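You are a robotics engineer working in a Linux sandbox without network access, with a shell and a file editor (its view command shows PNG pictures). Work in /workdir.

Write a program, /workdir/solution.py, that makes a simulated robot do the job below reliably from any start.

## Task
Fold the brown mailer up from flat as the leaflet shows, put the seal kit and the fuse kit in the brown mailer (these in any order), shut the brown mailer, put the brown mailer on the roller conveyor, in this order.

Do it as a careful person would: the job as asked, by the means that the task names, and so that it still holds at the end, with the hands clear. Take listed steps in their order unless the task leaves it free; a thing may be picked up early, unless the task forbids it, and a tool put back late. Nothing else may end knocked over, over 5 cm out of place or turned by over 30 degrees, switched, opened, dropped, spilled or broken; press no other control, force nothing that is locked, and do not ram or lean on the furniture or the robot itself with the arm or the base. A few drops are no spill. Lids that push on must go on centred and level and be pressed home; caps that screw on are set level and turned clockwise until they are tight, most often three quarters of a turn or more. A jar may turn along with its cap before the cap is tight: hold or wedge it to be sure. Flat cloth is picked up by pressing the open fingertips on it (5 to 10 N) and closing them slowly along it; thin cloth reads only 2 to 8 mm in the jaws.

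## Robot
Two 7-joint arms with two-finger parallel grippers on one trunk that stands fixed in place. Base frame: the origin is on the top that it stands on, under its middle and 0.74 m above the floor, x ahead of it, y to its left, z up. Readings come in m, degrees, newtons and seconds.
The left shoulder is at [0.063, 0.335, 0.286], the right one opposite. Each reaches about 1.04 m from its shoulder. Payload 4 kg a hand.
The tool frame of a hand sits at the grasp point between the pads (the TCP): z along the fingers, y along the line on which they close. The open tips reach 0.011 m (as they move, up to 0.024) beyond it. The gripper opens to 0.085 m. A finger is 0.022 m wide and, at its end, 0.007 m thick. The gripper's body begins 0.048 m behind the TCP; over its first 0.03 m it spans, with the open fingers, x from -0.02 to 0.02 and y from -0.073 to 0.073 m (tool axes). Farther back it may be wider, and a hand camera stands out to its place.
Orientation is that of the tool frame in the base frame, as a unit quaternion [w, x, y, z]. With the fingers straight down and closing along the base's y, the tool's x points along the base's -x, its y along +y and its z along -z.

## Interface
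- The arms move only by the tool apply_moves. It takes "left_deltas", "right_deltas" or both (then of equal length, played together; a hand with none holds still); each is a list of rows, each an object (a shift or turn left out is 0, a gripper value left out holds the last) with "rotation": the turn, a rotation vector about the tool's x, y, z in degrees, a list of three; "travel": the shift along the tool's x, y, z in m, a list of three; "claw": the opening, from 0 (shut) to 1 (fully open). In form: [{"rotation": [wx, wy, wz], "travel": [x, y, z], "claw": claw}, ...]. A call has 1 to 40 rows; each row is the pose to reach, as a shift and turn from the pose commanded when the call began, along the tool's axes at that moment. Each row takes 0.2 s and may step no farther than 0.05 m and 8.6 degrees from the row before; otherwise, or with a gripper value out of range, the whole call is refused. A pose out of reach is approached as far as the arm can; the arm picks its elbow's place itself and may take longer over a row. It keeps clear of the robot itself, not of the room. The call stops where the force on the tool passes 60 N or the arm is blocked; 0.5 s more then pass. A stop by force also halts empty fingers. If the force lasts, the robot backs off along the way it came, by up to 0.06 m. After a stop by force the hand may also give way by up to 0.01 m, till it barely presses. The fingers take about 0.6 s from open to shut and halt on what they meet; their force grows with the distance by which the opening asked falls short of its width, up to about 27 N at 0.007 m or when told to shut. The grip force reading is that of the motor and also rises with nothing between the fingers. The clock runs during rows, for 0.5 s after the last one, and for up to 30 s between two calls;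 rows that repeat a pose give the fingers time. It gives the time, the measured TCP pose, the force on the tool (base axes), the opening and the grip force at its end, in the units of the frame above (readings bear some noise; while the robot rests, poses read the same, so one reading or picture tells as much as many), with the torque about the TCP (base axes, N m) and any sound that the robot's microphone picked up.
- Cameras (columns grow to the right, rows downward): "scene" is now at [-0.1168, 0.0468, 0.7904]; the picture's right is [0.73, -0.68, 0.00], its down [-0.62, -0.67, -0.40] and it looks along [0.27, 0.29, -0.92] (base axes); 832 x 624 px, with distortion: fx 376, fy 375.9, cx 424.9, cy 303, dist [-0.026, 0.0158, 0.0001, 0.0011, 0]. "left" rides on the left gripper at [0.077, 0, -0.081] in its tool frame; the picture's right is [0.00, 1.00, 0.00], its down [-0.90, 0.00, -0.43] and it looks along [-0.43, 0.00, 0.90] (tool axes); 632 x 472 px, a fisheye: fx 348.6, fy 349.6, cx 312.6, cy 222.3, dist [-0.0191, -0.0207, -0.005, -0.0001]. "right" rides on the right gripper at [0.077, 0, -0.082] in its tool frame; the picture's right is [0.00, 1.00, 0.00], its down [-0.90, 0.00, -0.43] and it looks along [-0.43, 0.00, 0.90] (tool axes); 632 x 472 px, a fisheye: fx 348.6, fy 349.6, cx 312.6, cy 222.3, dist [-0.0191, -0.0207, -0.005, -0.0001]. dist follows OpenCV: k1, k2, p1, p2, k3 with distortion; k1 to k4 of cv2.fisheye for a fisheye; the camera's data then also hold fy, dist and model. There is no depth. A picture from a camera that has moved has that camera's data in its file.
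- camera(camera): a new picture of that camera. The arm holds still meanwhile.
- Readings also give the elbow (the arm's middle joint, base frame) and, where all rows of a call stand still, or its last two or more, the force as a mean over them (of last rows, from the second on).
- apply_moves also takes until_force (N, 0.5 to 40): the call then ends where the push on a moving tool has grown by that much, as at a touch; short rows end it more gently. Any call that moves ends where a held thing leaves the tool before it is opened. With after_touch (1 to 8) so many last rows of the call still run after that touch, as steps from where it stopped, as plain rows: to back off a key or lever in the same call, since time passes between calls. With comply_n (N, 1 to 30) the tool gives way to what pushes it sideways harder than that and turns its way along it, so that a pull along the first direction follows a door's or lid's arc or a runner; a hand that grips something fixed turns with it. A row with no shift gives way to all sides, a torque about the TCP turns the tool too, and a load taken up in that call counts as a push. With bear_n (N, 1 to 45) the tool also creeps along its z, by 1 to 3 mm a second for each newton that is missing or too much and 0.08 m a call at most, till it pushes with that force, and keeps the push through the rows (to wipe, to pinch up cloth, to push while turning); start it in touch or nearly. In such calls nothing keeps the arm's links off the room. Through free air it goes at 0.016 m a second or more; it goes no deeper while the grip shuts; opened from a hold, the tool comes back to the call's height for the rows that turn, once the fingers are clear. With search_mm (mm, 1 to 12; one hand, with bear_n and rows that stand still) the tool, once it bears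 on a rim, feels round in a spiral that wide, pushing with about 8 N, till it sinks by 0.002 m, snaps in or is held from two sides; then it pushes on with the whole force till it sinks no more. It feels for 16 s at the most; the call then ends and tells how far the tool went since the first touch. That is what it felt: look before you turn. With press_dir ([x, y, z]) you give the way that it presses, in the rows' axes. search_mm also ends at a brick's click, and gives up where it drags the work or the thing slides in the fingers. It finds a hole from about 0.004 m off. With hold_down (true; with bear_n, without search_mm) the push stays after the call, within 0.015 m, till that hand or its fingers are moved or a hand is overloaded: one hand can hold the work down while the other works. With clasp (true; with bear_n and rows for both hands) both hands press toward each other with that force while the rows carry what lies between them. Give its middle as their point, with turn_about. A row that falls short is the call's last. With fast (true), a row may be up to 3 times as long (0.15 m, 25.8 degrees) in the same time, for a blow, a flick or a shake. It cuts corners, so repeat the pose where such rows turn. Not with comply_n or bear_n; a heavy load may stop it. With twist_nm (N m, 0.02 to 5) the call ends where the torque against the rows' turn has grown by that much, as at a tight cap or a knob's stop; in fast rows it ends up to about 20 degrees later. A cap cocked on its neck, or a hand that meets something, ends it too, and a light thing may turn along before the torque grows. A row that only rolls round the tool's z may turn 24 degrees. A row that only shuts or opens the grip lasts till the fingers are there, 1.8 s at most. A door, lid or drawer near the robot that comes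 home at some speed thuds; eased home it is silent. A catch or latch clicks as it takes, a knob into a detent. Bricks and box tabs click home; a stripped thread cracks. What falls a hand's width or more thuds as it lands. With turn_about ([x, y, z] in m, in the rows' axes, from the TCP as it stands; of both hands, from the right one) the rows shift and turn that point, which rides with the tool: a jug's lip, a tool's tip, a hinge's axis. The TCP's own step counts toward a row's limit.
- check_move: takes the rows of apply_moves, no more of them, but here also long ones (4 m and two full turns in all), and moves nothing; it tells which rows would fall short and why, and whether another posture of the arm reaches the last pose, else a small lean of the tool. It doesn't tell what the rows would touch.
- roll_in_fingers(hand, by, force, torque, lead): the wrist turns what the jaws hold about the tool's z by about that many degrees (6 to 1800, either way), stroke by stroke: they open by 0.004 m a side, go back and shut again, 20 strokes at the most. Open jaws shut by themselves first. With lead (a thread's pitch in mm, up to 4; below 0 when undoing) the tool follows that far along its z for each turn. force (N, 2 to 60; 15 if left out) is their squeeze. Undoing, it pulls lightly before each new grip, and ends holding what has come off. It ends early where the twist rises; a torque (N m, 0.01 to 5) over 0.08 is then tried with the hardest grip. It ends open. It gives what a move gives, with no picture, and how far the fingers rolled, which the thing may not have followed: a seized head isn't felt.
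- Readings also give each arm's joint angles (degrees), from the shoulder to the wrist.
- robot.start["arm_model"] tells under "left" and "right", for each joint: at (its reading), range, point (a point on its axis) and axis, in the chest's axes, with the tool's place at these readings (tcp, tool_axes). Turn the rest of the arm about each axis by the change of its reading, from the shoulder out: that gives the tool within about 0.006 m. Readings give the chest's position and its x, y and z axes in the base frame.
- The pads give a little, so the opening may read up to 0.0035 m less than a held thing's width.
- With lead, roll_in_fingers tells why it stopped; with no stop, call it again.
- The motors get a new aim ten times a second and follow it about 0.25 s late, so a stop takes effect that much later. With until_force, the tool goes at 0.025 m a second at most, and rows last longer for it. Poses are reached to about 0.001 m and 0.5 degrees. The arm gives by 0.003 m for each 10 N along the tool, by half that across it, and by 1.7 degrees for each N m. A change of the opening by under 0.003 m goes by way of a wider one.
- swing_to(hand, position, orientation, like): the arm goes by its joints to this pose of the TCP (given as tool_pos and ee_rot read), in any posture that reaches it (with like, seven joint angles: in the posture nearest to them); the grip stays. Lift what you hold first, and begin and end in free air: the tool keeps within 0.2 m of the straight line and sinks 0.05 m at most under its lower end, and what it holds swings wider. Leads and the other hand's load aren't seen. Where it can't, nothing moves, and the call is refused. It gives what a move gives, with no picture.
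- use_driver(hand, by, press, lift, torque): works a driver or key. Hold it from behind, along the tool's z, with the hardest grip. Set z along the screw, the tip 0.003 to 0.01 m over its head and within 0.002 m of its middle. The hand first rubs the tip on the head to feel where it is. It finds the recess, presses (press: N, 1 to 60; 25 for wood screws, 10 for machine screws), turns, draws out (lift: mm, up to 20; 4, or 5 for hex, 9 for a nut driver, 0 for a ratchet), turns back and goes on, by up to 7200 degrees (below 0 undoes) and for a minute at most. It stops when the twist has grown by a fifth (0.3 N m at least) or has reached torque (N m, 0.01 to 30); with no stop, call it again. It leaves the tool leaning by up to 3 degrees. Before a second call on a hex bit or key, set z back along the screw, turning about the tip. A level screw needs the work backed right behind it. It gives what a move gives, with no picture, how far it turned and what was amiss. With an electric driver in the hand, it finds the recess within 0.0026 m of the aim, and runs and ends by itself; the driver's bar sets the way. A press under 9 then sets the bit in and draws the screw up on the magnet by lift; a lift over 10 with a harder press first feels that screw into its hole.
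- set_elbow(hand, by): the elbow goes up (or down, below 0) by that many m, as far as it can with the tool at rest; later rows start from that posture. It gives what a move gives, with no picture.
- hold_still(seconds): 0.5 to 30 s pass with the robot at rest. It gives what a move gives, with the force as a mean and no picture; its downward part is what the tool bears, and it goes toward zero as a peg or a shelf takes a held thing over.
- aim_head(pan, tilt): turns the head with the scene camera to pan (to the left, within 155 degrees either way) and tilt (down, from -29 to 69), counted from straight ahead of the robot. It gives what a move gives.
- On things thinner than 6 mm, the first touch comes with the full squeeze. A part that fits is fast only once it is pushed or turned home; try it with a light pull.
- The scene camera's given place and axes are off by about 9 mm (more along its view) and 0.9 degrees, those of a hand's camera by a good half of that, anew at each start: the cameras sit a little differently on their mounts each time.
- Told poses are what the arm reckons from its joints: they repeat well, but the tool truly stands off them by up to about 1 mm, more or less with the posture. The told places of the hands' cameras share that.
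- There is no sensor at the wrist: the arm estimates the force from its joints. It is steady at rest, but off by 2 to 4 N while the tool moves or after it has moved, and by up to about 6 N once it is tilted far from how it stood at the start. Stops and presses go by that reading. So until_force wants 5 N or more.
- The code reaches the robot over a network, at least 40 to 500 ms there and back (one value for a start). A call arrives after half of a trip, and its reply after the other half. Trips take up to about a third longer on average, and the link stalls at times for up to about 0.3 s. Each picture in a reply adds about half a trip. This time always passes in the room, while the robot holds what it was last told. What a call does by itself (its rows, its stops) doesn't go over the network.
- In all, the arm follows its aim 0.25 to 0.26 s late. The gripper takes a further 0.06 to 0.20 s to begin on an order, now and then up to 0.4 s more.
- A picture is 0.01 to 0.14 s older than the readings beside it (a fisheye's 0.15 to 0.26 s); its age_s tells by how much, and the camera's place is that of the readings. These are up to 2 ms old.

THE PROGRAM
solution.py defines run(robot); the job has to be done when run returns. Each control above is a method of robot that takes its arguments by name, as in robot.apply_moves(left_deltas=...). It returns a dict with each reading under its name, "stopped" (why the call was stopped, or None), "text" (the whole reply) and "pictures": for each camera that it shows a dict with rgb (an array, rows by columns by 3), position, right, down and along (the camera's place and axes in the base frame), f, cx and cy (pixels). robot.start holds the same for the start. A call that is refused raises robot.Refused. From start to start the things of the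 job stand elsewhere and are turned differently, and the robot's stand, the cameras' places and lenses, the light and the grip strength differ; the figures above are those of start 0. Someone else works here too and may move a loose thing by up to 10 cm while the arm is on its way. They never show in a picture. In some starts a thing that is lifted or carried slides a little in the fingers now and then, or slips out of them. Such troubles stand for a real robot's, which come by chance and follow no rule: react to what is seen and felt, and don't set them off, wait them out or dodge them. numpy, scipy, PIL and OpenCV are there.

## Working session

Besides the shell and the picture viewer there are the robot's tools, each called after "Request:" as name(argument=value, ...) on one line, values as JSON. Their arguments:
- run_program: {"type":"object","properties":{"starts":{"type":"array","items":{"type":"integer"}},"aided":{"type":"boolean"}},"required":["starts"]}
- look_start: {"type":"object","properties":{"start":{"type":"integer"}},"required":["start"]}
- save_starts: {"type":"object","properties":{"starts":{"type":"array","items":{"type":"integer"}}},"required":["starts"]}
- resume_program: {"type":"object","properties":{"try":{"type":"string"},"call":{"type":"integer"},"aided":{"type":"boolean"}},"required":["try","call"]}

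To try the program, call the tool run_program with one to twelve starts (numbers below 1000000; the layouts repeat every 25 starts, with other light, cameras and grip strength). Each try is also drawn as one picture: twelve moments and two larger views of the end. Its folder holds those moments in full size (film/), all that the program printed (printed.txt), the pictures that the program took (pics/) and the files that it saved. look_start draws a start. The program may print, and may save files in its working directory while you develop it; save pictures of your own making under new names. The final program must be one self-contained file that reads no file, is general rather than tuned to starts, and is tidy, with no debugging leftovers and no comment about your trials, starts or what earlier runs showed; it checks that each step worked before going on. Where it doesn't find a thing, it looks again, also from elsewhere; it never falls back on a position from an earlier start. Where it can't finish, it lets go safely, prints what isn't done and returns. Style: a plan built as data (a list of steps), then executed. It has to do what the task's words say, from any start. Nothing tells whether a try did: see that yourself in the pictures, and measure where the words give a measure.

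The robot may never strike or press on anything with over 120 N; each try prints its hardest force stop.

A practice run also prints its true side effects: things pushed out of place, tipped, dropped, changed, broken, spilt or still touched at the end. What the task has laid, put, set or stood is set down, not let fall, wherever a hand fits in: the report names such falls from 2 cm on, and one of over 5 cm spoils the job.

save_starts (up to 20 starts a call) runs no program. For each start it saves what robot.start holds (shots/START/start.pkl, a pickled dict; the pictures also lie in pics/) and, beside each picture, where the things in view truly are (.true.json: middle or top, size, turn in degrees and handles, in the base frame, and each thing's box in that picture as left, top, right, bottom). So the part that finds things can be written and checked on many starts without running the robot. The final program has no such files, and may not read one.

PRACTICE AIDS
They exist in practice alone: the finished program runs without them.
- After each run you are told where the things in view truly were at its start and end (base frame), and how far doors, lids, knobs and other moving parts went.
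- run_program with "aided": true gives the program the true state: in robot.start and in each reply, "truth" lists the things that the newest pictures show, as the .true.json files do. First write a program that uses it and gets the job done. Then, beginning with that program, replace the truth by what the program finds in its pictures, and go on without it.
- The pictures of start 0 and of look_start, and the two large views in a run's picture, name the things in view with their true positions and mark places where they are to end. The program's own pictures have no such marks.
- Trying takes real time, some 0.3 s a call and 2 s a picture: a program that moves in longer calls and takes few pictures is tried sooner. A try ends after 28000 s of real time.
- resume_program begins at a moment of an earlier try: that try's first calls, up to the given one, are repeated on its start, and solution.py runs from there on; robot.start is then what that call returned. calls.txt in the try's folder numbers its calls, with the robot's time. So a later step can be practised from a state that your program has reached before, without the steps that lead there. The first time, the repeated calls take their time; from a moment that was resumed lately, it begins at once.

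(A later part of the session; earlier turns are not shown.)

Request:
run_program(starts=[100,101,102,103,104,107,112,119,120,121,122,124], aided=false)

```text
start 100: the program ran to its end; ended at 1677 s after 662 calls; force stops 0; side effects: none; picture: runs/044_start100/film.png
truly, at the start (base frame, m): brown mailer middle [0.171, 0.153, 0.002], turned 78.0 degrees; seal kit middle [0.188, -0.173, 0.009], turned 84.0 degrees; brown mailer inside top [0.167, 0.154, 0.003], turned 78.0 degrees; fuse kit middle [0.03, -0.098, 0.009], turned 157.0 degrees; roller conveyor top [0.035, 0.575, 0.05], turned 90.0 degrees; brown mailer left front ear middle [0.228, 0.03, 0.002], turned to -0.0 degrees (shut 90.0, open 0.0); brown mailer front wall middle [0.252, 0.136, 0.002], turned to 0.0 degrees (shut 90.0, open 0.0); brown mailer right front ear middle [0.274, 0.242, 0.002], turned to -0.0 degrees (shut 90.0, open 0.0); brown mailer left outer wall middle [0.145, 0.038, 0.002], turned to -0.0 degrees (shut 90.0, open 0.0); first dispatch roller middle [0.237, 0.575, 0.038], turned to 0.0 degrees (shut 0.0, open 360.0); brown mailer left wall top middle [0.138, 0.006, 0.002], turned to 0.0 degrees (shut 90.0, open 0.0); second dispatch roller middle [0.206, 0.575, 0.038], turned to 0.0 degrees (shut 0.0, open 360.0); brown mailer left inner wall middle [0.131, -0.026, 0.002], turned to 0.0 degrees (shut 90.0, open 0.0); third dispatch roller middle [0.175, 0.575, 0.038], turned to 0.0 degrees (shut 0.0, open 360.0); brown mailer right outer wall middle [0.196, 0.269, 0.002], turned to -0.0 degrees (shut 90.0, open 0.0); fourth dispatch roller middle [0.144, 0.575, 0.038], turned to 0.0 degrees (shut 0.0, open 360.0)
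truly, at the end (base frame, m): roller conveyor top [0.035, 0.575, 0.05], turned 90.0 degrees; brown mailer right wall top middle [0.166, 0.49, 0.11], turned to 93.0 degrees (shut 90.0, open 0.0); brown mailer back wall middle [0.22, 0.575, 0.081], turned to 91.3 degrees (shut 90.0, open 0.0); brown mailer lid middle [0.167, 0.575, 0.109], turned to 90.6 degrees (shut 90.0, open 0.0); brown mailer right lid wing middle [0.167, 0.501, 0.087], turned to 96.6 degrees (shut 90.0, open 0.0); brown mailer right outer wall middle [0.166, 0.487, 0.081], turned to 89.5 degrees (shut 90.0, open 0.0); first dispatch roller middle [0.237, 0.575, 0.038], turned to 0.0 degrees (shut 0.0, open 360.0); brown mailer left wall top middle [0.167, 0.66, 0.11], turned to 93.0 degrees (shut 90.0, open 0.0); second dispatch roller middle [0.206, 0.575, 0.038], turned to -2.3 degrees (shut 0.0, open 360.0); third dispatch roller middle [0.175, 0.575, 0.038], turned to -2.4 degrees (shut 0.0, open 360.0); brown mailer left inner wall middle [0.167, 0.657, 0.081], turned to 86.2 degrees (shut 90.0, open 0.0); brown mailer left outer wall middle [0.167, 0.664, 0.081], turned to 89.6 degrees (shut 90.0, open 0.0); brown mailer front wall middle [0.111, 0.575, 0.081], turned to 87.1 degrees (shut 90.0, open 0.0); fourth dispatch roller middle [0.144, 0.575, 0.038], turned to -2.1 degrees (shut 0.0, open 360.0); fifth dispatch roller middle [0.113, 0.575, 0.038], turned to 0.0 degrees (shut 0.0, open 360.0); sixth dispatch roller middle [0.082, 0.575, 0.038], turned to 0.0 degrees (shut 0.0, open 360.0)
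truly, parts that move: brown mailer left front ear turns from 90 (shut) to 0 (open) degrees: -0 at the start, -50.1 to 150.6 on the way, 89.5 at the end; brown mailer front wall turns from 90 (shut) to 0 (open) degrees: 0 at the start, 0 to 152.4 on the way, 87.1 at the end; brown mailer right front ear turns from 90 (shut) to 0 (open) degrees: -0 at the start, -50.1 to 151.1 on the way, 89.4 at the end; brown mailer left outer wall turns from 90 (shut) to 0 (open) degrees: -0 at the start, -0 to 90.4 on the way, 89.6 at the end; first dispatch roller turns from 0 (shut) to 360 (open) degrees: 0 at the start, 0 to 0 on the way, 0 at the end; brown mailer left wall top turns from 90 (shut) to 0 (open) degrees: 0 at the start, 0 to 96.7 on the way, 93 at the end; second dispatch roller turns from 0 (shut) to 360 (open) degrees: 0 at the start, -2.3 to 0 on the way, -2.3 at the end; brown mailer left inner wall turns from 90 (shut) to 0 (open) degrees: 0 at the start, 0 to 110.3 on the way, 86.2 at the end
The mailer is folded, packed, shut and on the conveyor.

start 101: the program ran to its end; ended at 1642 s after 656 calls; force stops 0; side effects: none; picture: runs/044_start101/film.png
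truly, at the start (base frame, m): brown mailer middle [0.204, 0.208, 0.002], turned 114.0 degrees; seal kit middle [0.238, -0.241, 0.009], turned -17.0 degrees; brown mailer inside top [0.2, 0.206, 0.003], turned 114.0 degrees; fuse kit middle [0.256, -0.137, 0.009], turned -140.0 degrees; roller conveyor top [0.085, 0.575, 0.05], turned 90.0 degrees; brown mailer left inner wall middle [0.279, 0.041, 0.002], turned to 0.0 degrees (shut 90.0, open 0.0); brown mailer left wall top middle [0.266, 0.071, 0.002], turned to 0.0 degrees (shut 90.0, open 0.0); first dispatch roller middle [0.287, 0.575, 0.038], turned to 0.0 degrees (shut 0.0, open 360.0); brown mailer left front ear middle [0.323, 0.143, 0.002], turned to -0.0 degrees (shut 90.0, open 0.0); brown mailer left outer wall middle [0.252, 0.101, 0.002], turned to -0.0 degrees (shut 90.0, open 0.0); second dispatch roller middle [0.256, 0.575, 0.038], turned to 0.0 degrees (shut 0.0, open 360.0); third dispatch roller middle [0.225, 0.575, 0.038], turned to 0.0 degrees (shut 0.0, open 360.0); brown mailer left back ear middle [0.174, 0.075, 0.002], turned to 0.0 degrees (shut 90.0, open 0.0); fourth dispatch roller middle [0.194, 0.575, 0.038], turned to 0.0 degrees (shut 0.0, open 360.0); fifth dispatch roller middle [0.163, 0.575, 0.038], turned to 0.0 degrees (shut 0.0, open 360.0); brown mailer front wall middle [0.279, 0.243, 0.002], turned to 0.0 degrees (shut 90.0, open 0.0)
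truly, at the end (base frame, m): roller conveyor top [0.085, 0.575, 0.05], turned 90.0 degrees; brown mailer right wall top middle [0.18, 0.491, 0.11], turned to 92.6 degrees (shut 90.0, open 0.0); brown mailer back wall middle [0.233, 0.576, 0.081], turned to 91.3 degrees (shut 90.0, open 0.0); brown mailer lid middle [0.18, 0.576, 0.109], turned to 90.4 degrees (shut 90.0, open 0.0); brown mailer right lid wing middle [0.18, 0.501, 0.088], turned to 96.9 degrees (shut 90.0, open 0.0); brown mailer right outer wall middle [0.18, 0.487, 0.081], turned to 89.5 degrees (shut 90.0, open 0.0); first dispatch roller middle [0.287, 0.575, 0.038], turned to 0.0 degrees (shut 0.0, open 360.0); second dispatch roller middle [0.256, 0.575, 0.038], turned to 0.0 degrees (shut 0.0, open 360.0); third dispatch roller middle [0.225, 0.575, 0.038], turned to -3.2 degrees (shut 0.0, open 360.0); brown mailer left wall top middle [0.18, 0.661, 0.11], turned to 92.6 degrees (shut 90.0, open 0.0); fourth dispatch roller middle [0.194, 0.575, 0.038], turned to -3.3 degrees (shut 0.0, open 360.0); brown mailer left inner wall middle [0.18, 0.657, 0.081], turned to 86.7 degrees (shut 90.0, open 0.0); brown mailer front wall middle [0.125, 0.576, 0.081], turned to 87.5 degrees (shut 90.0, open 0.0); brown mailer left outer wall middle [0.18, 0.664, 0.081], turned to 89.5 degrees (shut 90.0, open 0.0); fifth dispatch roller middle [0.163, 0.575, 0.038], turned to -7.0 degrees (shut 0.0, open 360.0); sixth dispatch roller middle [0.132, 0.575, 0.038], turned to -8.3 degrees (shut 0.0, open 360.0)
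truly, parts that move: brown mailer left inner wall turns from 90 (shut) to 0 (open) degrees: 0 at the start, 0 to 109.9 on the way, 86.7 at the end; brown mailer left wall top turns from 90 (shut) to 0 (open) degrees: 0 at the start, 0 to 97.8 on the way, 92.6 at the end; first dispatch roller turns from 0 (shut) to 360 (open) degrees: 0 at the start, 0 to 0 on the way, 0 at the end; brown mailer left front ear turns from 90 (shut) to 0 (open) degrees: -0 at the start, -52.9 to 154.5 on the way, 89.4 at the end; brown mailer left outer wall turns from 90 (shut) to 0 (open) degrees: -0 at the start, -0 to 90.4 on the way, 89.5 at the end; second dispatch roller turns from 0 (shut) to 360 (open) degrees: 0 at the start, 0 to 0 on the way, 0 at the end; third dispatch roller turns from 0 (shut) to 360 (open) degrees: 0 at the start, -3.2 to 0 on the way, -3.2 at the end; brown mailer left back ear turns from 90 (shut) to 0 (open) degrees: 0 at the start, -71.3 to 149.8 on the way, 89.4 at the end
The mailer is folded, packed, shut and on the conveyor.

start 102: the program ran to its end; ended at 1462 s after 600 calls; force stops 3, the hardest at 63 N; side effects: none; picture: runs/044_start102/film.png
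truly, at the start (base frame, m): brown mailer middle [0.007, -0.169, 0.002], turned -101.0 degrees; seal kit middle [0.086, 0.112, 0.009], turned -26.0 degrees; brown mailer inside top [0.011, -0.169, 0.003], turned -101.0 degrees; fuse kit middle [0.235, 0.134, 0.009], turned -106.0 degrees; roller conveyor top [0.165, -0.575, 0.05], turned -90.0 degrees; leaflet middle [0.442, -0.133, 0.133], turned -93.0 degrees; fourteenth dispatch roller middle [0.366, -0.575, 0.038], turned to 0.0 degrees (shut 0.0, open 360.0); thirteenth dispatch roller middle [0.335, -0.575, 0.038], turned to 0.0 degrees (shut 0.0, open 360.0); twelfth dispatch roller middle [0.304, -0.575, 0.038], turned to 0.0 degrees (shut 0.0, open 360.0); eleventh dispatch roller middle [0.273, -0.575, 0.038], turned to 0.0 degrees (shut 0.0, open 360.0); tenth dispatch roller middle [0.242, -0.575, 0.038], turned to 0.0 degrees (shut 0.0, open 360.0); ninth dispatch roller middle [0.211, -0.575, 0.038], turned to 0.0 degrees (shut 0.0, open 360.0); brown mailer left lid wing middle [0.189, -0.104, 0.002], turned to 0.0 degrees (shut 90.0, open 0.0); eighth dispatch roller middle [0.18, -0.575, 0.038], turned to 0.0 degrees (shut 0.0, open 360.0); brown mailer tuck flap middle [0.246, -0.216, 0.002], turned to -0.0 degrees (shut 90.0, open 0.0); seventh dispatch roller middle [0.149, -0.575, 0.038], turned to 0.0 degrees (shut 0.0, open 360.0)
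truly, at the end (base frame, m): brown mailer middle [0.316, 0.252, 0.002], turned -135.0 degrees; seal kit middle [0.58, 0.202, 0.009], turned -90.0 degrees; brown mailer inside top [0.319, 0.249, 0.003], turned -135.0 degrees; fuse kit middle [0.581, 0.327, 0.009], turned -90.0 degrees; roller conveyor top [0.165, -0.575, 0.05], turned -90.0 degrees; brown mailer left inner wall middle [0.385, 0.32, 0.068], turned to 44.4 degrees (shut 90.0, open 0.0); fourteenth dispatch roller middle [0.366, -0.575, 0.038], turned to 0.0 degrees (shut 0.0, open 360.0); brown mailer left wall top middle [0.404, 0.339, 0.051], turned to 56.3 degrees (shut 90.0, open 0.0); thirteenth dispatch roller middle [0.335, -0.575, 0.038], turned to 0.0 degrees (shut 0.0, open 360.0); twelfth dispatch roller middle [0.304, -0.575, 0.038], turned to 0.0 degrees (shut 0.0, open 360.0); eleventh dispatch roller middle [0.273, -0.575, 0.038], turned to 0.0 degrees (shut 0.0, open 360.0); brown mailer left lid wing middle [0.452, 0.253, 0.098], turned to -0.8 degrees (shut 90.0, open 0.0); brown mailer left front ear middle [0.355, 0.334, 0.03], turned to 87.2 degrees (shut 90.0, open 0.0); tenth dispatch roller middle [0.242, -0.575, 0.038], turned to 0.0 degrees (shut 0.0, open 360.0); brown mailer left outer wall middle [0.392, 0.326, 0.025], turned to 51.4 degrees (shut 90.0, open 0.0); ninth dispatch roller middle [0.211, -0.575, 0.038], turned to 0.0 degrees (shut 0.0, open 360.0)
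truly, parts that move: fourteenth dispatch roller turns from 0 (shut) to 360 (open) degrees: 0 at the start, 0 to 0 on the way, 0 at the end; thirteenth dispatch roller turns from 0 (shut) to 360 (open) degrees: 0 at the start, 0 to 0 on the way, 0 at the end; twelfth dispatch roller turns from 0 (shut) to 360 (open) degrees: 0 at the start, 0 to 0 on the way, 0 at the end; eleventh dispatch roller turns from 0 (shut) to 360 (open) degrees: 0 at the start, 0 to 0 on the way, 0 at the end; tenth dispatch roller turns from 0 (shut) to 360 (open) degrees: 0 at the start, 0 to 0 on the way, 0 at the end; ninth dispatch roller turns from 0 (shut) to 360 (open) degrees: 0 at the start, 0 to 0 on the way, 0 at the end; brown mailer left lid wing turns from 90 (shut) to 0 (open) degrees: 0 at the start, -1.1 to 0.3 on the way, -0.8 at the end; eighth dispatch roller turns from 0 (shut) to 360 (open) degrees: 0 at the start, 0 to 0 on the way, 0 at the end
Could not roll in the wall of one end: the inner wall did not come down against the outer one.
Could not roll in the wall of one end: the left hand was stopped: stopped in row 16 (left hand): the force on the tool passed its limit at 63 N (the readings are from after the stop); the commanded pose is now the measured one.
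Could not roll in the wall of one end: the left hand was stopped: stopped in row 16 (left hand): the force on the tool passed its limit at 63 N (the readings are from after the stop); the commanded pose is now the measured one.
Could not roll in the wall of one end: the left hand was stopped: stopped in row 15 (left hand): the force on the tool passed its limit at 62 N (the readings are from after the stop); the commanded pose is now the measured one.
Stopped: could not roll in the wall of one end. Not done: roll in the wall of one end; roll in the wall of one end; bend the tuck flap; bend a wing of the lid; bend a wing of the lid; put the fuse kit in the mailer; put the seal kit in the mailer; shut the mailer; put the mailer on the conveyor.

start 103: the program ran to its end; ended at 2080 s after 858 calls; force stops 0; side effects: none; picture: runs/044_start103/film.png
truly, at the start (base frame, m): brown mailer middle [0.033, -0.165, 0.002], turned -100.0 degrees; seal kit middle [0.016, 0.155, 0.009], turned -8.0 degrees; brown mailer inside top [0.037, -0.166, 0.003], turned -100.0 degrees; fuse kit middle [0.182, 0.06, 0.009], turned -37.0 degrees; roller conveyor top [0.165, -0.575, 0.05], turned -90.0 degrees; leaflet middle [0.468, -0.208, 0.133], turned -98.0 degrees; fourteenth dispatch roller middle [0.366, -0.575, 0.038], turned to 0.0 degrees (shut 0.0, open 360.0); thirteenth dispatch roller middle [0.335, -0.575, 0.038], turned to 0.0 degrees (shut 0.0, open 360.0); twelfth dispatch roller middle [0.304, -0.575, 0.038], turned to 0.0 degrees (shut 0.0, open 360.0); eleventh dispatch roller middle [0.273, -0.575, 0.038], turned to 0.0 degrees (shut 0.0, open 360.0); tenth dispatch roller middle [0.242, -0.575, 0.038], turned to 0.0 degrees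 (shut 0.0, open 360.0); ninth dispatch roller middle [0.211, -0.575, 0.038], turned to 0.0 degrees (shut 0.0, open 360.0); eighth dispatch roller middle [0.18, -0.575, 0.038], turned to 0.0 degrees (shut 0.0, open 360.0); seventh dispatch roller middle [0.149, -0.575, 0.038], turned to 0.0 degrees (shut 0.0, open 360.0); brown mailer tuck flap middle [0.273, -0.208, 0.002], turned to -0.0 degrees (shut 90.0, open 0.0); sixth dispatch roller middle [0.118, -0.575, 0.038], turned to 0.0 degrees (shut 0.0, open 360.0)
truly, at the end (base frame, m): brown mailer left wall top middle [0.182, -0.49, 0.11], turned to 91.7 degrees (shut 90.0, open 0.0); brown mailer back wall middle [0.236, -0.575, 0.081], turned to 91.3 degrees (shut 90.0, open 0.0); brown mailer lid middle [0.183, -0.576, 0.109], turned to 90.0 degrees (shut 90.0, open 0.0); brown mailer left lid wing middle [0.183, -0.5, 0.088], turned to 94.7 degrees (shut 90.0, open 0.0); brown mailer left outer wall middle [0.182, -0.487, 0.081], turned to 89.5 degrees (shut 90.0, open 0.0); fourteenth dispatch roller middle [0.366, -0.575, 0.038], turned to 0.0 degrees (shut 0.0, open 360.0); brown mailer left inner wall middle [0.182, -0.494, 0.081], turned to 87.6 degrees (shut 90.0, open 0.0); thirteenth dispatch roller middle [0.335, -0.575, 0.038], turned to 0.0 degrees (shut 0.0, open 360.0); twelfth dispatch roller middle [0.304, -0.575, 0.038], turned to 0.0 degrees (shut 0.0, open 360.0); eleventh dispatch roller middle [0.273, -0.575, 0.038], turned to 0.0 degrees (shut 0.0, open 360.0); tenth dispatch roller middle [0.242, -0.575, 0.038], turned to 0.0 degrees (shut 0.0, open 360.0); brown mailer right wall top middle [0.183, -0.661, 0.11], turned to 92.3 degrees (shut 90.0, open 0.0); ninth dispatch roller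 middle [0.211, -0.575, 0.038], turned to 4.2 degrees (shut 0.0, open 360.0); brown mailer right inner wall middle [0.183, -0.657, 0.081], turned to 87.0 degrees (shut 90.0, open 0.0); brown mailer front wall middle [0.128, -0.576, 0.081], turned to 88.6 degrees (shut 90.0, open 0.0); eighth dispatch roller middle [0.18, -0.575, 0.038], turned to 4.9 degrees (shut 0.0, open 360.0)
truly, parts that move: fourteenth dispatch roller turns from 0 (shut) to 360 (open) degrees: 0 at the start, 0 to 0 on the way, 0 at the end; thirteenth dispatch roller turns from 0 (shut) to 360 (open) degrees: 0 at the start, 0 to 0 on the way, 0 at the end; twelfth dispatch roller turns from 0 (shut) to 360 (open) degrees: 0 at the start, 0 to 0 on the way, 0 at the end; eleventh dispatch roller turns from 0 (shut) to 360 (open) degrees: 0 at the start, 0 to 0 on the way, 0 at the end; tenth dispatch roller turns from 0 (shut) to 360 (open) degrees: 0 at the start, 0 to 0 on the way, 0 at the end; ninth dispatch roller turns from 0 (shut) to 360 (open) degrees: 0 at the start, 0 to 4.2 on the way, 4.2 at the end; eighth dispatch roller turns from 0 (shut) to 360 (open) degrees: 0 at the start, 0 to 4.9 on the way, 4.9 at the end; seventh dispatch roller turns from 0 (shut) to 360 (open) degrees: 0 at the start, 0 to 4.6 on the way, 4.6 at the end
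Could not raise the front wall: these folds are not as they should be: ['front'].
The mailer is folded, packed, shut and on the conveyor.

start 104: the program ran to its end; ended at 1490 s after 672 calls; force stops 0; side effects: none; picture: runs/044_start104/film.png
truly, at the start (base frame, m): brown mailer middle [0.209, 0.224, 0.002], turned 89.0 degrees; seal kit middle [0.023, -0.112, 0.009], turned 112.0 degrees; brown mailer inside top [0.205, 0.224, 0.003], turned 89.0 degrees; fuse kit middle [0.202, -0.207, 0.009], turned 18.0 degrees; roller conveyor top [0.035, 0.575, 0.05], turned 90.0 degrees; brown mailer left front ear middle [0.289, 0.114, 0.002], turned to -0.0 degrees (shut 90.0, open 0.0); first dispatch roller middle [0.237, 0.575, 0.038], turned to 0.0 degrees (shut 0.0, open 360.0); brown mailer left inner wall middle [0.206, 0.04, 0.002], turned to 0.0 degrees (shut 90.0, open 0.0); brown mailer left wall top middle [0.207, 0.073, 0.002], turned to 0.0 degrees (shut 90.0, open 0.0); second dispatch roller middle [0.206, 0.575, 0.038], turned to 0.0 degrees (shut 0.0, open 360.0); brown mailer left outer wall middle [0.207, 0.106, 0.002], turned to -0.0 degrees (shut 90.0, open 0.0); brown mailer front wall middle [0.292, 0.222, 0.002], turned to -0.0 degrees (shut 90.0, open 0.0); third dispatch roller middle [0.175, 0.575, 0.038], turned to 0.0 degrees (shut 0.0, open 360.0); fourth dispatch roller middle [0.144, 0.575, 0.038], turned to 0.0 degrees (shut 0.0, open 360.0); brown mailer left back ear middle [0.125, 0.116, 0.002], turned to 0.0 degrees (shut 90.0, open 0.0); fifth dispatch roller middle [0.113, 0.575, 0.038], turned to 0.0 degrees (shut 0.0, open 360.0)
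truly, at the end (base frame, m): roller conveyor top [0.035, 0.575, 0.05], turned 90.0 degrees; brown mailer right wall top middle [0.168, 0.49, 0.11], turned to 93.1 degrees (shut 90.0, open 0.0); brown mailer back wall middle [0.222, 0.575, 0.081], turned to 91.3 degrees (shut 90.0, open 0.0); brown mailer lid middle [0.169, 0.575, 0.109], turned to 90.6 degrees (shut 90.0, open 0.0); brown mailer right lid wing middle [0.169, 0.499, 0.087], turned to 93.9 degrees (shut 90.0, open 0.0); brown mailer right outer wall middle [0.168, 0.486, 0.081], turned to 89.5 degrees (shut 90.0, open 0.0); first dispatch roller middle [0.237, 0.575, 0.038], turned to 0.0 degrees (shut 0.0, open 360.0); brown mailer left wall top middle [0.169, 0.66, 0.11], turned to 92.6 degrees (shut 90.0, open 0.0); second dispatch roller middle [0.206, 0.575, 0.038], turned to 1.3 degrees (shut 0.0, open 360.0); third dispatch roller middle [0.175, 0.575, 0.038], turned to 1.7 degrees (shut 0.0, open 360.0); brown mailer left inner wall middle [0.169, 0.656, 0.081], turned to 86.7 degrees (shut 90.0, open 0.0); brown mailer front wall middle [0.113, 0.575, 0.081], turned to 87.9 degrees (shut 90.0, open 0.0); brown mailer left outer wall middle [0.169, 0.663, 0.081], turned to 89.5 degrees (shut 90.0, open 0.0); fourth dispatch roller middle [0.144, 0.575, 0.038], turned to 1.3 degrees (shut 0.0, open 360.0); fifth dispatch roller middle [0.113, 0.575, 0.038], turned to 1.0 degrees (shut 0.0, open 360.0); sixth dispatch roller middle [0.082, 0.575, 0.038], turned to 0.0 degrees (shut 0.0, open 360.0)
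truly, parts that move: brown mailer left front ear turns from 90 (shut) to 0 (open) degrees: -0 at the start, -50.9 to 152.5 on the way, 89.5 at the end; first dispatch roller turns from 0 (shut) to 360 (open) degrees: 0 at the start, 0 to 0 on the way, 0 at the end; brown mailer left inner wall turns from 90 (shut) to 0 (open) degrees: 0 at the start, 0 to 109.5 on the way, 86.7 at the end; brown mailer left wall top turns from 90 (shut) to 0 (open) degrees: 0 at the start, 0 to 97.9 on the way, 92.6 at the end; second dispatch roller turns from 0 (shut) to 360 (open) degrees: 0 at the start, 0 to 1.6 on the way, 1.3 at the end; brown mailer left outer wall turns from 90 (shut) to 0 (open) degrees: -0 at the start, -0 to 90.4 on the way, 89.5 at the end; brown mailer front wall turns from 90 (shut) to 0 (open) degrees: -0 at the start, -0 to 152.6 on the way, 87.9 at the end; third dispatch roller turns from 0 (shut) to 360 (open) degrees: 0 at the start, 0 to 2 on the way, 1.7 at the end
The mailer is folded, packed, shut and on the conveyor.

start 107: the program ran to its end; ended at 1498 s after 656 calls; force stops 0; side effects: none; picture: runs/044_start107/film.png
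truly, at the start (base frame, m): brown mailer middle [0.227, 0.272, 0.002], turned 55.0 degrees; seal kit middle [0.286, -0.132, 0.009], turned -98.0 degrees; brown mailer inside top [0.224, 0.274, 0.003], turned 55.0 degrees; fuse kit middle [0.061, -0.151, 0.009], turned -14.0 degrees; roller conveyor top [0.085, 0.625, 0.05], turned 90.0 degrees; brown mailer left front ear middle [0.232, 0.136, 0.002], turned to -0.0 degrees (shut 90.0, open 0.0); brown mailer front wall middle [0.295, 0.224, 0.002], turned to 0.0 degrees (shut 90.0, open 0.0); first dispatch roller middle [0.287, 0.625, 0.038], turned to 0.0 degrees (shut 0.0, open 360.0); second dispatch roller middle [0.256, 0.625, 0.038], turned to 0.0 degrees (shut 0.0, open 360.0); third dispatch roller middle [0.225, 0.625, 0.038], turned to 0.0 degrees (shut 0.0, open 360.0); brown mailer left outer wall middle [0.159, 0.175, 0.002], turned to -0.0 degrees (shut 90.0, open 0.0); brown mailer left wall top middle [0.14, 0.148, 0.002], turned to 0.0 degrees (shut 90.0, open 0.0); fourth dispatch roller middle [0.194, 0.625, 0.038], turned to 0.0 degrees (shut 0.0, open 360.0); brown mailer left inner wall middle [0.122, 0.122, 0.002], turned to 0.0 degrees (shut 90.0, open 0.0); brown mailer right front ear middle [0.357, 0.313, 0.002], turned to -0.0 degrees (shut 90.0, open 0.0); brown mailer right inner wall middle [0.333, 0.421, 0.002], turned to 0.0 degrees (shut 90.0, open 0.0)
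truly, at the end (base frame, m): roller conveyor top [0.085, 0.625, 0.05], turned 90.0 degrees; brown mailer right wall top middle [0.183, 0.54, 0.11], turned to 92.9 degrees (shut 90.0, open 0.0); brown mailer right lid wing middle [0.183, 0.55, 0.087], turned to 94.3 degrees (shut 90.0, open 0.0); brown mailer right outer wall middle [0.183, 0.537, 0.081], turned to 89.6 degrees (shut 90.0, open 0.0); brown mailer back wall middle [0.235, 0.625, 0.081], turned to 91.3 degrees (shut 90.0, open 0.0); brown mailer lid middle [0.182, 0.625, 0.109], turned to 90.5 degrees (shut 90.0, open 0.0); first dispatch roller middle [0.287, 0.625, 0.038], turned to 0.0 degrees (shut 0.0, open 360.0); second dispatch roller middle [0.256, 0.625, 0.038], turned to 0.0 degrees (shut 0.0, open 360.0); third dispatch roller middle [0.225, 0.625, 0.038], turned to -1.2 degrees (shut 0.0, open 360.0); brown mailer left wall top middle [0.182, 0.71, 0.11], turned to 92.7 degrees (shut 90.0, open 0.0); fourth dispatch roller middle [0.194, 0.625, 0.038], turned to -0.9 degrees (shut 0.0, open 360.0); brown mailer front wall middle [0.127, 0.625, 0.081], turned to 87.2 degrees (shut 90.0, open 0.0); brown mailer left inner wall middle [0.182, 0.706, 0.081], turned to 86.6 degrees (shut 90.0, open 0.0); fifth dispatch roller middle [0.163, 0.625, 0.038], turned to -0.8 degrees (shut 0.0, open 360.0); brown mailer left outer wall middle [0.182, 0.714, 0.081], turned to 89.5 degrees (shut 90.0, open 0.0); sixth dispatch roller middle [0.132, 0.625, 0.038], turned to -0.9 degrees (shut 0.0, open 360.0)
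truly, parts that move: brown mailer left front ear turns from 90 (shut) to 0 (open) degrees: -0 at the start, -42.5 to 153.7 on the way, 89.4 at the end; brown mailer front wall turns from 90 (shut) to 0 (open) degrees: 0 at the start, 0 to 150.3 on the way, 87.2 at the end; first dispatch roller turns from 0 (shut) to 360 (open) degrees: 0 at the start, 0 to 0 on the way, 0 at the end; second dispatch roller turns from 0 (shut) to 360 (open) degrees: 0 at the start, 0 to 0 on the way, 0 at the end; third dispatch roller turns from 0 (shut) to 360 (open) degrees: 0 at the start, -1.2 to 0 on the way, -1.2 at the end; brown mailer left outer wall turns from 90 (shut) to 0 (open) degrees: -0 at the start, -0 to 90.4 on the way, 89.5 at the end; brown mailer left wall top turns from 90 (shut) to 0 (open) degrees: 0 at the start, 0 to 97.3 on the way, 92.7 at the end; fourth dispatch roller turns from 0 (shut) to 360 (open) degrees: 0 at the start, -0.9 to 0 on the way, -0.9 at the end
The mailer is folded, packed, shut and on the conveyor.

start 112: the program ran to its end; ended at 1525 s after 694 calls; force stops 0; side effects: none; picture: runs/044_start112/film.png
truly, at the start (base frame, m): brown mailer middle [0.085, 0.165, 0.002], turned 122.0 degrees; seal kit middle [0.143, -0.224, 0.009], turned 117.0 degrees; brown mailer inside top [0.082, 0.163, 0.003], turned 122.0 degrees; fuse kit middle [0.191, -0.096, 0.009], turned 31.0 degrees; roller conveyor top [0.035, 0.575, 0.05], turned 90.0 degrees; first dispatch roller middle [0.237, 0.575, 0.038], turned to 0.0 degrees (shut 0.0, open 360.0); brown mailer left front ear middle [0.212, 0.116, 0.002], turned to -0.0 degrees (shut 90.0, open 0.0); brown mailer left inner wall middle [0.182,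 0.009, 0.002], turned to 0.0 degrees (shut 90.0, open 0.0); second dispatch roller middle [0.206, 0.575, 0.038], turned to 0.0 degrees (shut 0.0, open 360.0); brown mailer left wall top middle [0.165, 0.036, 0.002], turned to 0.0 degrees (shut 90.0, open 0.0); brown mailer left outer wall middle [0.147, 0.064, 0.002], turned to -0.0 degrees (shut 90.0, open 0.0); third dispatch roller middle [0.175, 0.575, 0.038], turned to 0.0 degrees (shut 0.0, open 360.0); fourth dispatch roller middle [0.144, 0.575, 0.038], turned to 0.0 degrees (shut 0.0, open 360.0); brown mailer front wall middle [0.156, 0.209, 0.002], turned to 0.0 degrees (shut 90.0, open 0.0); fifth dispatch roller middle [0.113, 0.575, 0.038], turned to 0.0 degrees (shut 0.0, open 360.0); brown mailer left back ear middle [0.073, 0.029, 0.002], turned to 0.0 degrees (shut 90.0, open 0.0)
truly, at the end (base frame, m): roller conveyor top [0.035, 0.575, 0.05], turned 90.0 degrees; brown mailer right wall top middle [0.169, 0.49, 0.11], turned to 93.3 degrees (shut 90.0, open 0.0); brown mailer back wall middle [0.223, 0.576, 0.081], turned to 91.3 degrees (shut 90.0, open 0.0); brown mailer lid middle [0.169, 0.575, 0.109], turned to 90.7 degrees (shut 90.0, open 0.0); brown mailer right lid wing middle [0.17, 0.501, 0.087], turned to 96.5 degrees (shut 90.0, open 0.0); brown mailer right outer wall middle [0.169, 0.487, 0.081], turned to 89.5 degrees (shut 90.0, open 0.0); first dispatch roller middle [0.237, 0.575, 0.038], turned to 0.0 degrees (shut 0.0, open 360.0); brown mailer left wall top middle [0.169, 0.661, 0.11], turned to 92.9 degrees (shut 90.0, open 0.0); second dispatch roller middle [0.206, 0.575, 0.038], turned to -9.1 degrees (shut 0.0, open 360.0); third dispatch roller middle [0.175, 0.575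, 0.038], turned to -6.8 degrees (shut 0.0, open 360.0); brown mailer left inner wall middle [0.169, 0.657, 0.081], turned to 86.4 degrees (shut 90.0, open 0.0); brown mailer front wall middle [0.114, 0.575, 0.081], turned to 88.0 degrees (shut 90.0, open 0.0); brown mailer left outer wall middle [0.169, 0.664, 0.081], turned to 89.6 degrees (shut 90.0, open 0.0); fourth dispatch roller middle [0.144, 0.575, 0.038], turned to -5.4 degrees (shut 0.0, open 360.0); fifth dispatch roller middle [0.113, 0.575, 0.038], turned to 0.0 degrees (shut 0.0, open 360.0); sixth dispatch roller middle [0.082, 0.575, 0.038], turned to 0.0 degrees (shut 0.0, open 360.0)
truly, parts that move: first dispatch roller turns from 0 (shut) to 360 (open) degrees: 0 at the start, 0 to 0 on the way, 0 at the end; brown mailer left front ear turns from 90 (shut) to 0 (open) degrees: -0 at the start, -56 to 149.4 on the way, 89.4 at the end; brown mailer left inner wall turns from 90 (shut) to 0 (open) degrees: 0 at the start, 0 to 110.3 on the way, 86.4 at the end; second dispatch roller turns from 0 (shut) to 360 (open) degrees: 0 at the start, -9.1 to 0 on the way, -9.1 at the end; brown mailer left wall top turns from 90 (shut) to 0 (open) degrees: 0 at the start, 0 to 97.9 on the way, 92.9 at the end; brown mailer left outer wall turns from 90 (shut) to 0 (open) degrees: -0 at the start, -0 to 90.4 on the way, 89.6 at the end; third dispatch roller turns from 0 (shut) to 360 (open) degrees: 0 at the start, -6.8 to 0 on the way, -6.8 at the end; fourth dispatch roller turns from 0 (shut) to 360 (open) degrees: 0 at the start, -5.4 to 0 on the way, -5.4 at the end
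Could not put the seal kit in the mailer: the fingers came down on the seal kit.
The mailer is folded, packed, shut and on the conveyor.

start 119: the program ran to its end; ended at 1819 s after 840 calls; force stops 0; side effects: none; picture: runs/044_start119/film.png
truly, at the start (base frame, m): brown mailer middle [0.049, -0.164, 0.002], turned -79.0 degrees; seal kit middle [-0.004, 0.151, 0.009], turned 118.0 degrees; brown mailer inside top [0.053, -0.163, 0.003], turned -79.0 degrees; fuse kit middle [0.161, 0.064, 0.009], turned 106.0 degrees; roller conveyor top [0.165, -0.575, 0.05], turned -90.0 degrees; leaflet middle [0.475, -0.188, 0.133], turned -95.0 degrees; fourteenth dispatch roller middle [0.366, -0.575, 0.038], turned to 0.0 degrees (shut 0.0, open 360.0); brown mailer tuck flap middle [0.287, -0.116, 0.002], turned to -0.0 degrees (shut 90.0, open 0.0); thirteenth dispatch roller middle [0.335, -0.575, 0.038], turned to 0.0 degrees (shut 0.0, open 360.0); twelfth dispatch roller middle [0.304, -0.575, 0.038], turned to 0.0 degrees (shut 0.0, open 360.0); eleventh dispatch roller middle [0.273, -0.575, 0.038], turned to 0.0 degrees (shut 0.0, open 360.0); tenth dispatch roller middle [0.242, -0.575, 0.038], turned to 0.0 degrees (shut 0.0, open 360.0); brown mailer lid middle [0.211, -0.131, 0.002], turned to -0.0 degrees (shut 90.0, open 0.0); brown mailer right lid wing middle [0.231, -0.227, 0.002], turned to 0.0 degrees (shut 90.0, open 0.0); ninth dispatch roller middle [0.211, -0.575, 0.038], turned to 0.0 degrees (shut 0.0, open 360.0); brown mailer left lid wing middle [0.192, -0.034, 0.002], turned to 0.0 degrees (shut 90.0, open 0.0)
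truly, at the end (base frame, m): brown mailer left wall top middle [0.179, -0.49, 0.111], turned to 87.9 degrees (shut 90.0, open 0.0); brown mailer back wall middle [0.233, -0.576, 0.081], turned to 91.3 degrees (shut 90.0, open 0.0); brown mailer lid middle [0.18, -0.576, 0.11], turned to 89.8 degrees (shut 90.0, open 0.0); brown mailer left lid wing middle [0.179, -0.5, 0.088], turned to 93.9 degrees (shut 90.0, open 0.0); fourteenth dispatch roller middle [0.366, -0.575, 0.038], turned to 0.0 degrees (shut 0.0, open 360.0); brown mailer left outer wall middle [0.179, -0.487, 0.081], turned to 89.5 degrees (shut 90.0, open 0.0); thirteenth dispatch roller middle [0.335, -0.575, 0.038], turned to 0.0 degrees (shut 0.0, open 360.0); twelfth dispatch roller middle [0.304, -0.575, 0.038], turned to 0.0 degrees (shut 0.0, open 360.0); eleventh dispatch roller middle [0.273, -0.575, 0.038], turned to 0.0 degrees (shut 0.0, open 360.0); tenth dispatch roller middle [0.242, -0.575, 0.038], turned to 0.0 degrees (shut 0.0, open 360.0); brown mailer right wall top middle [0.179, -0.661, 0.11], turned to 92.1 degrees (shut 90.0, open 0.0); ninth dispatch roller middle [0.211, -0.575, 0.038], turned to -0.5 degrees (shut 0.0, open 360.0); brown mailer right inner wall middle [0.179, -0.657, 0.081], turned to 87.2 degrees (shut 90.0, open 0.0); brown mailer front wall middle [0.125, -0.576, 0.081], turned to 88.6 degrees (shut 90.0, open 0.0); eighth dispatch roller middle [0.18, -0.575, 0.038], turned to 0.1 degrees (shut 0.0, open 360.0); brown mailer right outer wall middle [0.179, -0.664, 0.081], turned to 89.5 degrees (shut 90.0, open 0.0)
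truly, parts that move: fourteenth dispatch roller turns from 0 (shut) to 360 (open) degrees: 0 at the start, 0 to 0 on the way, 0 at the end; brown mailer tuck flap turns from 90 (shut) to 0 (open) degrees: -0 at the start, -0 to 130.3 on the way, 89.8 at the end; thirteenth dispatch roller turns from 0 (shut) to 360 (open) degrees: 0 at the start, 0 to 0 on the way, 0 at the end; twelfth dispatch roller turns from 0 (shut) to 360 (open) degrees: 0 at the start, 0 to 0 on the way, 0 at the end; eleventh dispatch roller turns from 0 (shut) to 360 (open) degrees: 0 at the start, 0 to 0 on the way, 0 at the end; tenth dispatch roller turns from 0 (shut) to 360 (open) degrees: 0 at the start, 0 to 0 on the way, 0 at the end; brown mailer lid turns from 90 (shut) to 0 (open) degrees: -0 at the start, -75.5 to 90.3 on the way, 89.8 at the end; brown mailer right lid wing turns from 90 (shut) to 0 (open) degrees: 0 at the start, 0 to 164.1 on the way, 94.7 at the end
Could not put the fuse kit aside: the fuse kit did not get there: stopped in row 28 (left hand): the held thing left the tool; the commanded pose is now the measured one.
The mailer is folded, packed, shut and on the conveyor.

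start 120: the program ran to its end; ended at 1593 s after 663 calls; force stops 0; side effects: none; picture: runs/044_start120/film.png
truly, at the start (base frame, m): brown mailer middle [0.114, 0.156, 0.002], turned 112.0 degrees; seal kit middle [0.174, -0.165, 0.009], turned -53.0 degrees; brown mailer inside top [0.11, 0.154, 0.003], turned 112.0 degrees; fuse kit middle [0.012, -0.108, 0.009], turned -163.0 degrees; roller conveyor top [-0.015, 0.575, 0.05], turned 90.0 degrees; brown mailer left front ear middle [0.231, 0.087, 0.002], turned to -0.0 degrees (shut 90.0, open 0.0); brown mailer left inner wall middle [0.183, -0.014, 0.002], turned to 0.0 degrees (shut 90.0, open 0.0); brown mailer left wall top middle [0.171, 0.016, 0.002], turned to 0.0 degrees (shut 90.0, open 0.0); brown mailer left outer wall middle [0.159, 0.047, 0.002], turned to -0.0 degrees (shut 90.0, open 0.0); brown mailer front wall middle [0.191, 0.187, 0.002], turned to 0.0 degrees (shut 90.0, open 0.0); brown mailer left back ear middle [0.079, 0.024, 0.002], turned to 0.0 degrees (shut 90.0, open 0.0); first dispatch roller middle [0.187, 0.575, 0.038], turned to 0.0 degrees (shut 0.0, open 360.0); second dispatch roller middle [0.156, 0.575, 0.038], turned to 0.0 degrees (shut 0.0, open 360.0); brown mailer right front ear middle [0.149, 0.288, 0.002], turned to -0.0 degrees (shut 90.0, open 0.0); brown mailer back wall middle [0.037, 0.124, 0.002], turned to -0.0 degrees (shut 90.0, open 0.0); third dispatch roller middle [0.125, 0.575, 0.038], turned to 0.0 degrees (shut 0.0, open 360.0)
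truly, at the end (base frame, m): roller conveyor top [-0.015, 0.575, 0.05], turned 90.0 degrees; brown mailer right wall top middle [0.122, 0.489, 0.11], turned to 92.9 degrees (shut 90.0, open 0.0); brown mailer back wall middle [0.176, 0.574, 0.081], turned to 91.3 degrees (shut 90.0, open 0.0); brown mailer lid middle [0.122, 0.574, 0.109], turned to 90.5 degrees (shut 90.0, open 0.0); brown mailer right outer wall middle [0.122, 0.485, 0.081], turned to 89.5 degrees (shut 90.0, open 0.0); first dispatch roller middle [0.187, 0.575, 0.038], turned to 0.0 degrees (shut 0.0, open 360.0); second dispatch roller middle [0.156, 0.575, 0.038], turned to 0.7 degrees (shut 0.0, open 360.0); brown mailer left wall top middle [0.123, 0.659, 0.11], turned to 92.3 degrees (shut 90.0, open 0.0); brown mailer left inner wall middle [0.123, 0.655, 0.081], turned to 87.0 degrees (shut 90.0, open 0.0); third dispatch roller middle [0.125, 0.575, 0.038], turned to 1.2 degrees (shut 0.0, open 360.0); brown mailer left outer wall middle [0.123, 0.662, 0.081], turned to 89.5 degrees (shut 90.0, open 0.0); brown mailer tuck flap middle [0.071, 0.574, 0.081], turned to 89.0 degrees (shut 90.0, open 0.0); brown mailer front wall middle [0.067, 0.574, 0.081], turned to 87.9 degrees (shut 90.0, open 0.0); fourth dispatch roller middle [0.094, 0.575, 0.038], turned to -2.8 degrees (shut 0.0, open 360.0); fifth dispatch roller middle [0.063, 0.575, 0.038], turned to 0.0 degrees (shut 0.0, open 360.0)
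truly, parts that move: brown mailer left front ear turns from 90 (shut) to 0 (open) degrees: -0 at the start, -56.3 to 152 on the way, 89.5 at the end; brown mailer left inner wall turns from 90 (shut) to 0 (open) degrees: 0 at the start, 0 to 109.7 on the way, 87 at the end; brown mailer left wall top turns from 90 (shut) to 0 (open) degrees: 0 at the start, 0 to 93.9 on the way, 92.3 at the end; brown mailer left outer wall turns from 90 (shut) to 0 (open) degrees: -0 at the start, -0 to 90.4 on the way, 89.5 at the end; brown mailer front wall turns from 90 (shut) to 0 (open) degrees: 0 at the start, 0 to 154.2 on the way, 87.9 at the end; brown mailer left back ear turns from 90 (shut) to 0 (open) degrees: 0 at the start, -71.9 to 154.3 on the way, 89.4 at the end; first dispatch roller turns from 0 (shut) to 360 (open) degrees: 0 at the start, 0 to 0 on the way, 0 at the end; second dispatch roller turns from 0 (shut) to 360 (open) degrees: 0 at the start, 0 to 0.9 on the way, 0.7 at the end
The mailer is folded, packed, shut and on the conveyor.

start 121: the program ran to its end; ended at 1583 s after 687 calls; force stops 1, the hardest at 60 N; side effects: none; picture: runs/044_start121/film.png
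truly, at the start (base frame, m): brown mailer middle [0.232, 0.156, 0.002], turned 60.0 degrees; seal kit middle [0.171, -0.124, 0.009], turned 174.0 degrees; brown mailer inside top [0.229, 0.158, 0.003], turned 60.0 degrees; fuse kit middle [0.259, -0.268, 0.009], turned -109.0 degrees; first dispatch roller middle [0.337, 0.575, 0.038], turned to 0.0 degrees (shut 0.0, open 360.0); second dispatch roller middle [0.306, 0.575, 0.038], turned to 0.0 degrees (shut 0.0, open 360.0); third dispatch roller middle [0.275, 0.575, 0.038], turned to 0.0 degrees (shut 0.0, open 360.0); fourth dispatch roller middle [0.244, 0.575, 0.038], turned to 0.0 degrees (shut 0.0, open 360.0); fifth dispatch roller middle [0.213, 0.575, 0.038], turned to 0.0 degrees (shut 0.0, open 360.0); brown mailer front wall middle [0.304, 0.113, 0.002], turned to 0.0 degrees (shut 90.0, open 0.0); brown mailer left front ear middle [0.248, 0.02, 0.002], turned to -0.0 degrees (shut 90.0, open 0.0); sixth dispatch roller middle [0.182, 0.575, 0.038], turned to 0.0 degrees (shut 0.0, open 360.0); brown mailer right inner wall middle [0.325, 0.314, 0.002], turned to 0.0 degrees (shut 90.0, open 0.0); brown mailer right front ear middle [0.358, 0.208, 0.002], turned to -0.0 degrees (shut 90.0, open 0.0); brown mailer left outer wall middle [0.173, 0.054, 0.002], turned to -0.0 degrees (shut 90.0, open 0.0); brown mailer left wall top middle [0.156, 0.025, 0.002], turned to 0.0 degrees (shut 90.0, open 0.0)
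truly, at the end (base frame, m): brown mailer right wall top middle [0.181, 0.49, 0.11], turned to 94.1 degrees (shut 90.0, open 0.0); brown mailer back wall middle [0.233, 0.576, 0.081], turned to 91.3 degrees (shut 90.0, open 0.0); brown mailer lid middle [0.18, 0.575, 0.109], turned to 90.3 degrees (shut 90.0, open 0.0); brown mailer right lid wing middle [0.181, 0.5, 0.088], turned to 95.6 degrees (shut 90.0, open 0.0); brown mailer right outer wall middle [0.181, 0.487, 0.081], turned to 89.6 degrees (shut 90.0, open 0.0); first dispatch roller middle [0.337, 0.575, 0.038], turned to 0.0 degrees (shut 0.0, open 360.0); second dispatch roller middle [0.306, 0.575, 0.038], turned to 0.0 degrees (shut 0.0, open 360.0); third dispatch roller middle [0.275, 0.575, 0.038], turned to 0.0 degrees (shut 0.0, open 360.0); fourth dispatch roller middle [0.244, 0.575, 0.038], turned to 0.0 degrees (shut 0.0, open 360.0); brown mailer left wall top middle [0.179, 0.661, 0.11], turned to 93.6 degrees (shut 90.0, open 0.0); fifth dispatch roller middle [0.213, 0.575, 0.038], turned to -4.2 degrees (shut 0.0, open 360.0); brown mailer left inner wall middle [0.179, 0.657, 0.081], turned to 85.7 degrees (shut 90.0, open 0.0); sixth dispatch roller middle [0.182, 0.575, 0.038], turned to 0.2 degrees (shut 0.0, open 360.0); brown mailer front wall middle [0.125, 0.575, 0.081], turned to 87.8 degrees (shut 90.0, open 0.0); brown mailer left outer wall middle [0.179, 0.664, 0.081], turned to 89.5 degrees (shut 90.0, open 0.0); seventh dispatch roller middle [0.151, 0.575, 0.038], turned to 0.4 degrees (shut 0.0, open 360.0)
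truly, parts that move: first dispatch roller turns from 0 (shut) to 360 (open) degrees: 0 at the start, 0 to 0 on the way, 0 at the end; second dispatch roller turns from 0 (shut) to 360 (open) degrees: 0 at the start, 0 to 0 on the way, 0 at the end; third dispatch roller turns from 0 (shut) to 360 (open) degrees: 0 at the start, 0 to 0 on the way, 0 at the end; fourth dispatch roller turns from 0 (shut) to 360 (open) degrees: 0 at the start, 0 to 0 on the way, 0 at the end; fifth dispatch roller turns from 0 (shut) to 360 (open) degrees: 0 at the start, -4.2 to 0 on the way, -4.2 at the end; brown mailer front wall turns from 90 (shut) to 0 (open) degrees: 0 at the start, 0 to 152.2 on the way, 87.8 at the end; brown mailer left front ear turns from 90 (shut) to 0 (open) degrees: -0 at the start, -49.7 to 150 on the way, 89.5 at the end; sixth dispatch roller turns from 0 (shut) to 360 (open) degrees: 0 at the start, 0 to 0.6 on the way, 0.2 at the end
Could not raise the front wall: the left hand was stopped: stopped in row 3 (right hand): the force on the tool passed its limit at 60 N (the readings are from after the stop); the commanded pose is now the measured one.
The mailer is folded, packed, shut and on the conveyor.

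start 122: the program ran to its end; ended at 1438 s after 656 calls; force stops 0; side effects: none; picture: runs/044_start122/film.png
truly, at the start (base frame, m): brown mailer middle [0.217, 0.152, 0.002], turned 112.0 degrees; seal kit middle [0.292, -0.174, 0.009], turned -92.0 degrees; brown mailer inside top [0.214, 0.15, 0.003], turned 112.0 degrees; fuse kit middle [0.153, -0.103, 0.009], turned -75.0 degrees; roller conveyor top [0.135, 0.575, 0.05], turned 90.0 degrees; brown mailer left front ear middle [0.334, 0.081, 0.002], turned to -0.0 degrees (shut 90.0, open 0.0); brown mailer left wall top middle [0.273, 0.012, 0.002], turned to 0.0 degrees (shut 90.0, open 0.0); brown mailer left outer wall middle [0.261, 0.042, 0.002], turned to -0.0 degrees (shut 90.0, open 0.0); brown mailer left inner wall middle [0.285, -0.018, 0.002], turned to 0.0 degrees (shut 90.0, open 0.0); brown mailer front wall middle [0.295, 0.183, 0.002], turned to 0.0 degrees (shut 90.0, open 0.0); first dispatch roller middle [0.337, 0.575, 0.038], turned to 0.0 degrees (shut 0.0, open 360.0); second dispatch roller middle [0.306, 0.575, 0.038], turned to 0.0 degrees (shut 0.0, open 360.0); brown mailer left back ear middle [0.181, 0.02, 0.002], turned to 0.0 degrees (shut 90.0, open 0.0); third dispatch roller middle [0.275, 0.575, 0.038], turned to 0.0 degrees (shut 0.0, open 360.0); fourth dispatch roller middle [0.244, 0.575, 0.038], turned to 0.0 degrees (shut 0.0, open 360.0); brown mailer back wall middle [0.14, 0.121, 0.002], turned to -0.0 degrees (shut 90.0, open 0.0)
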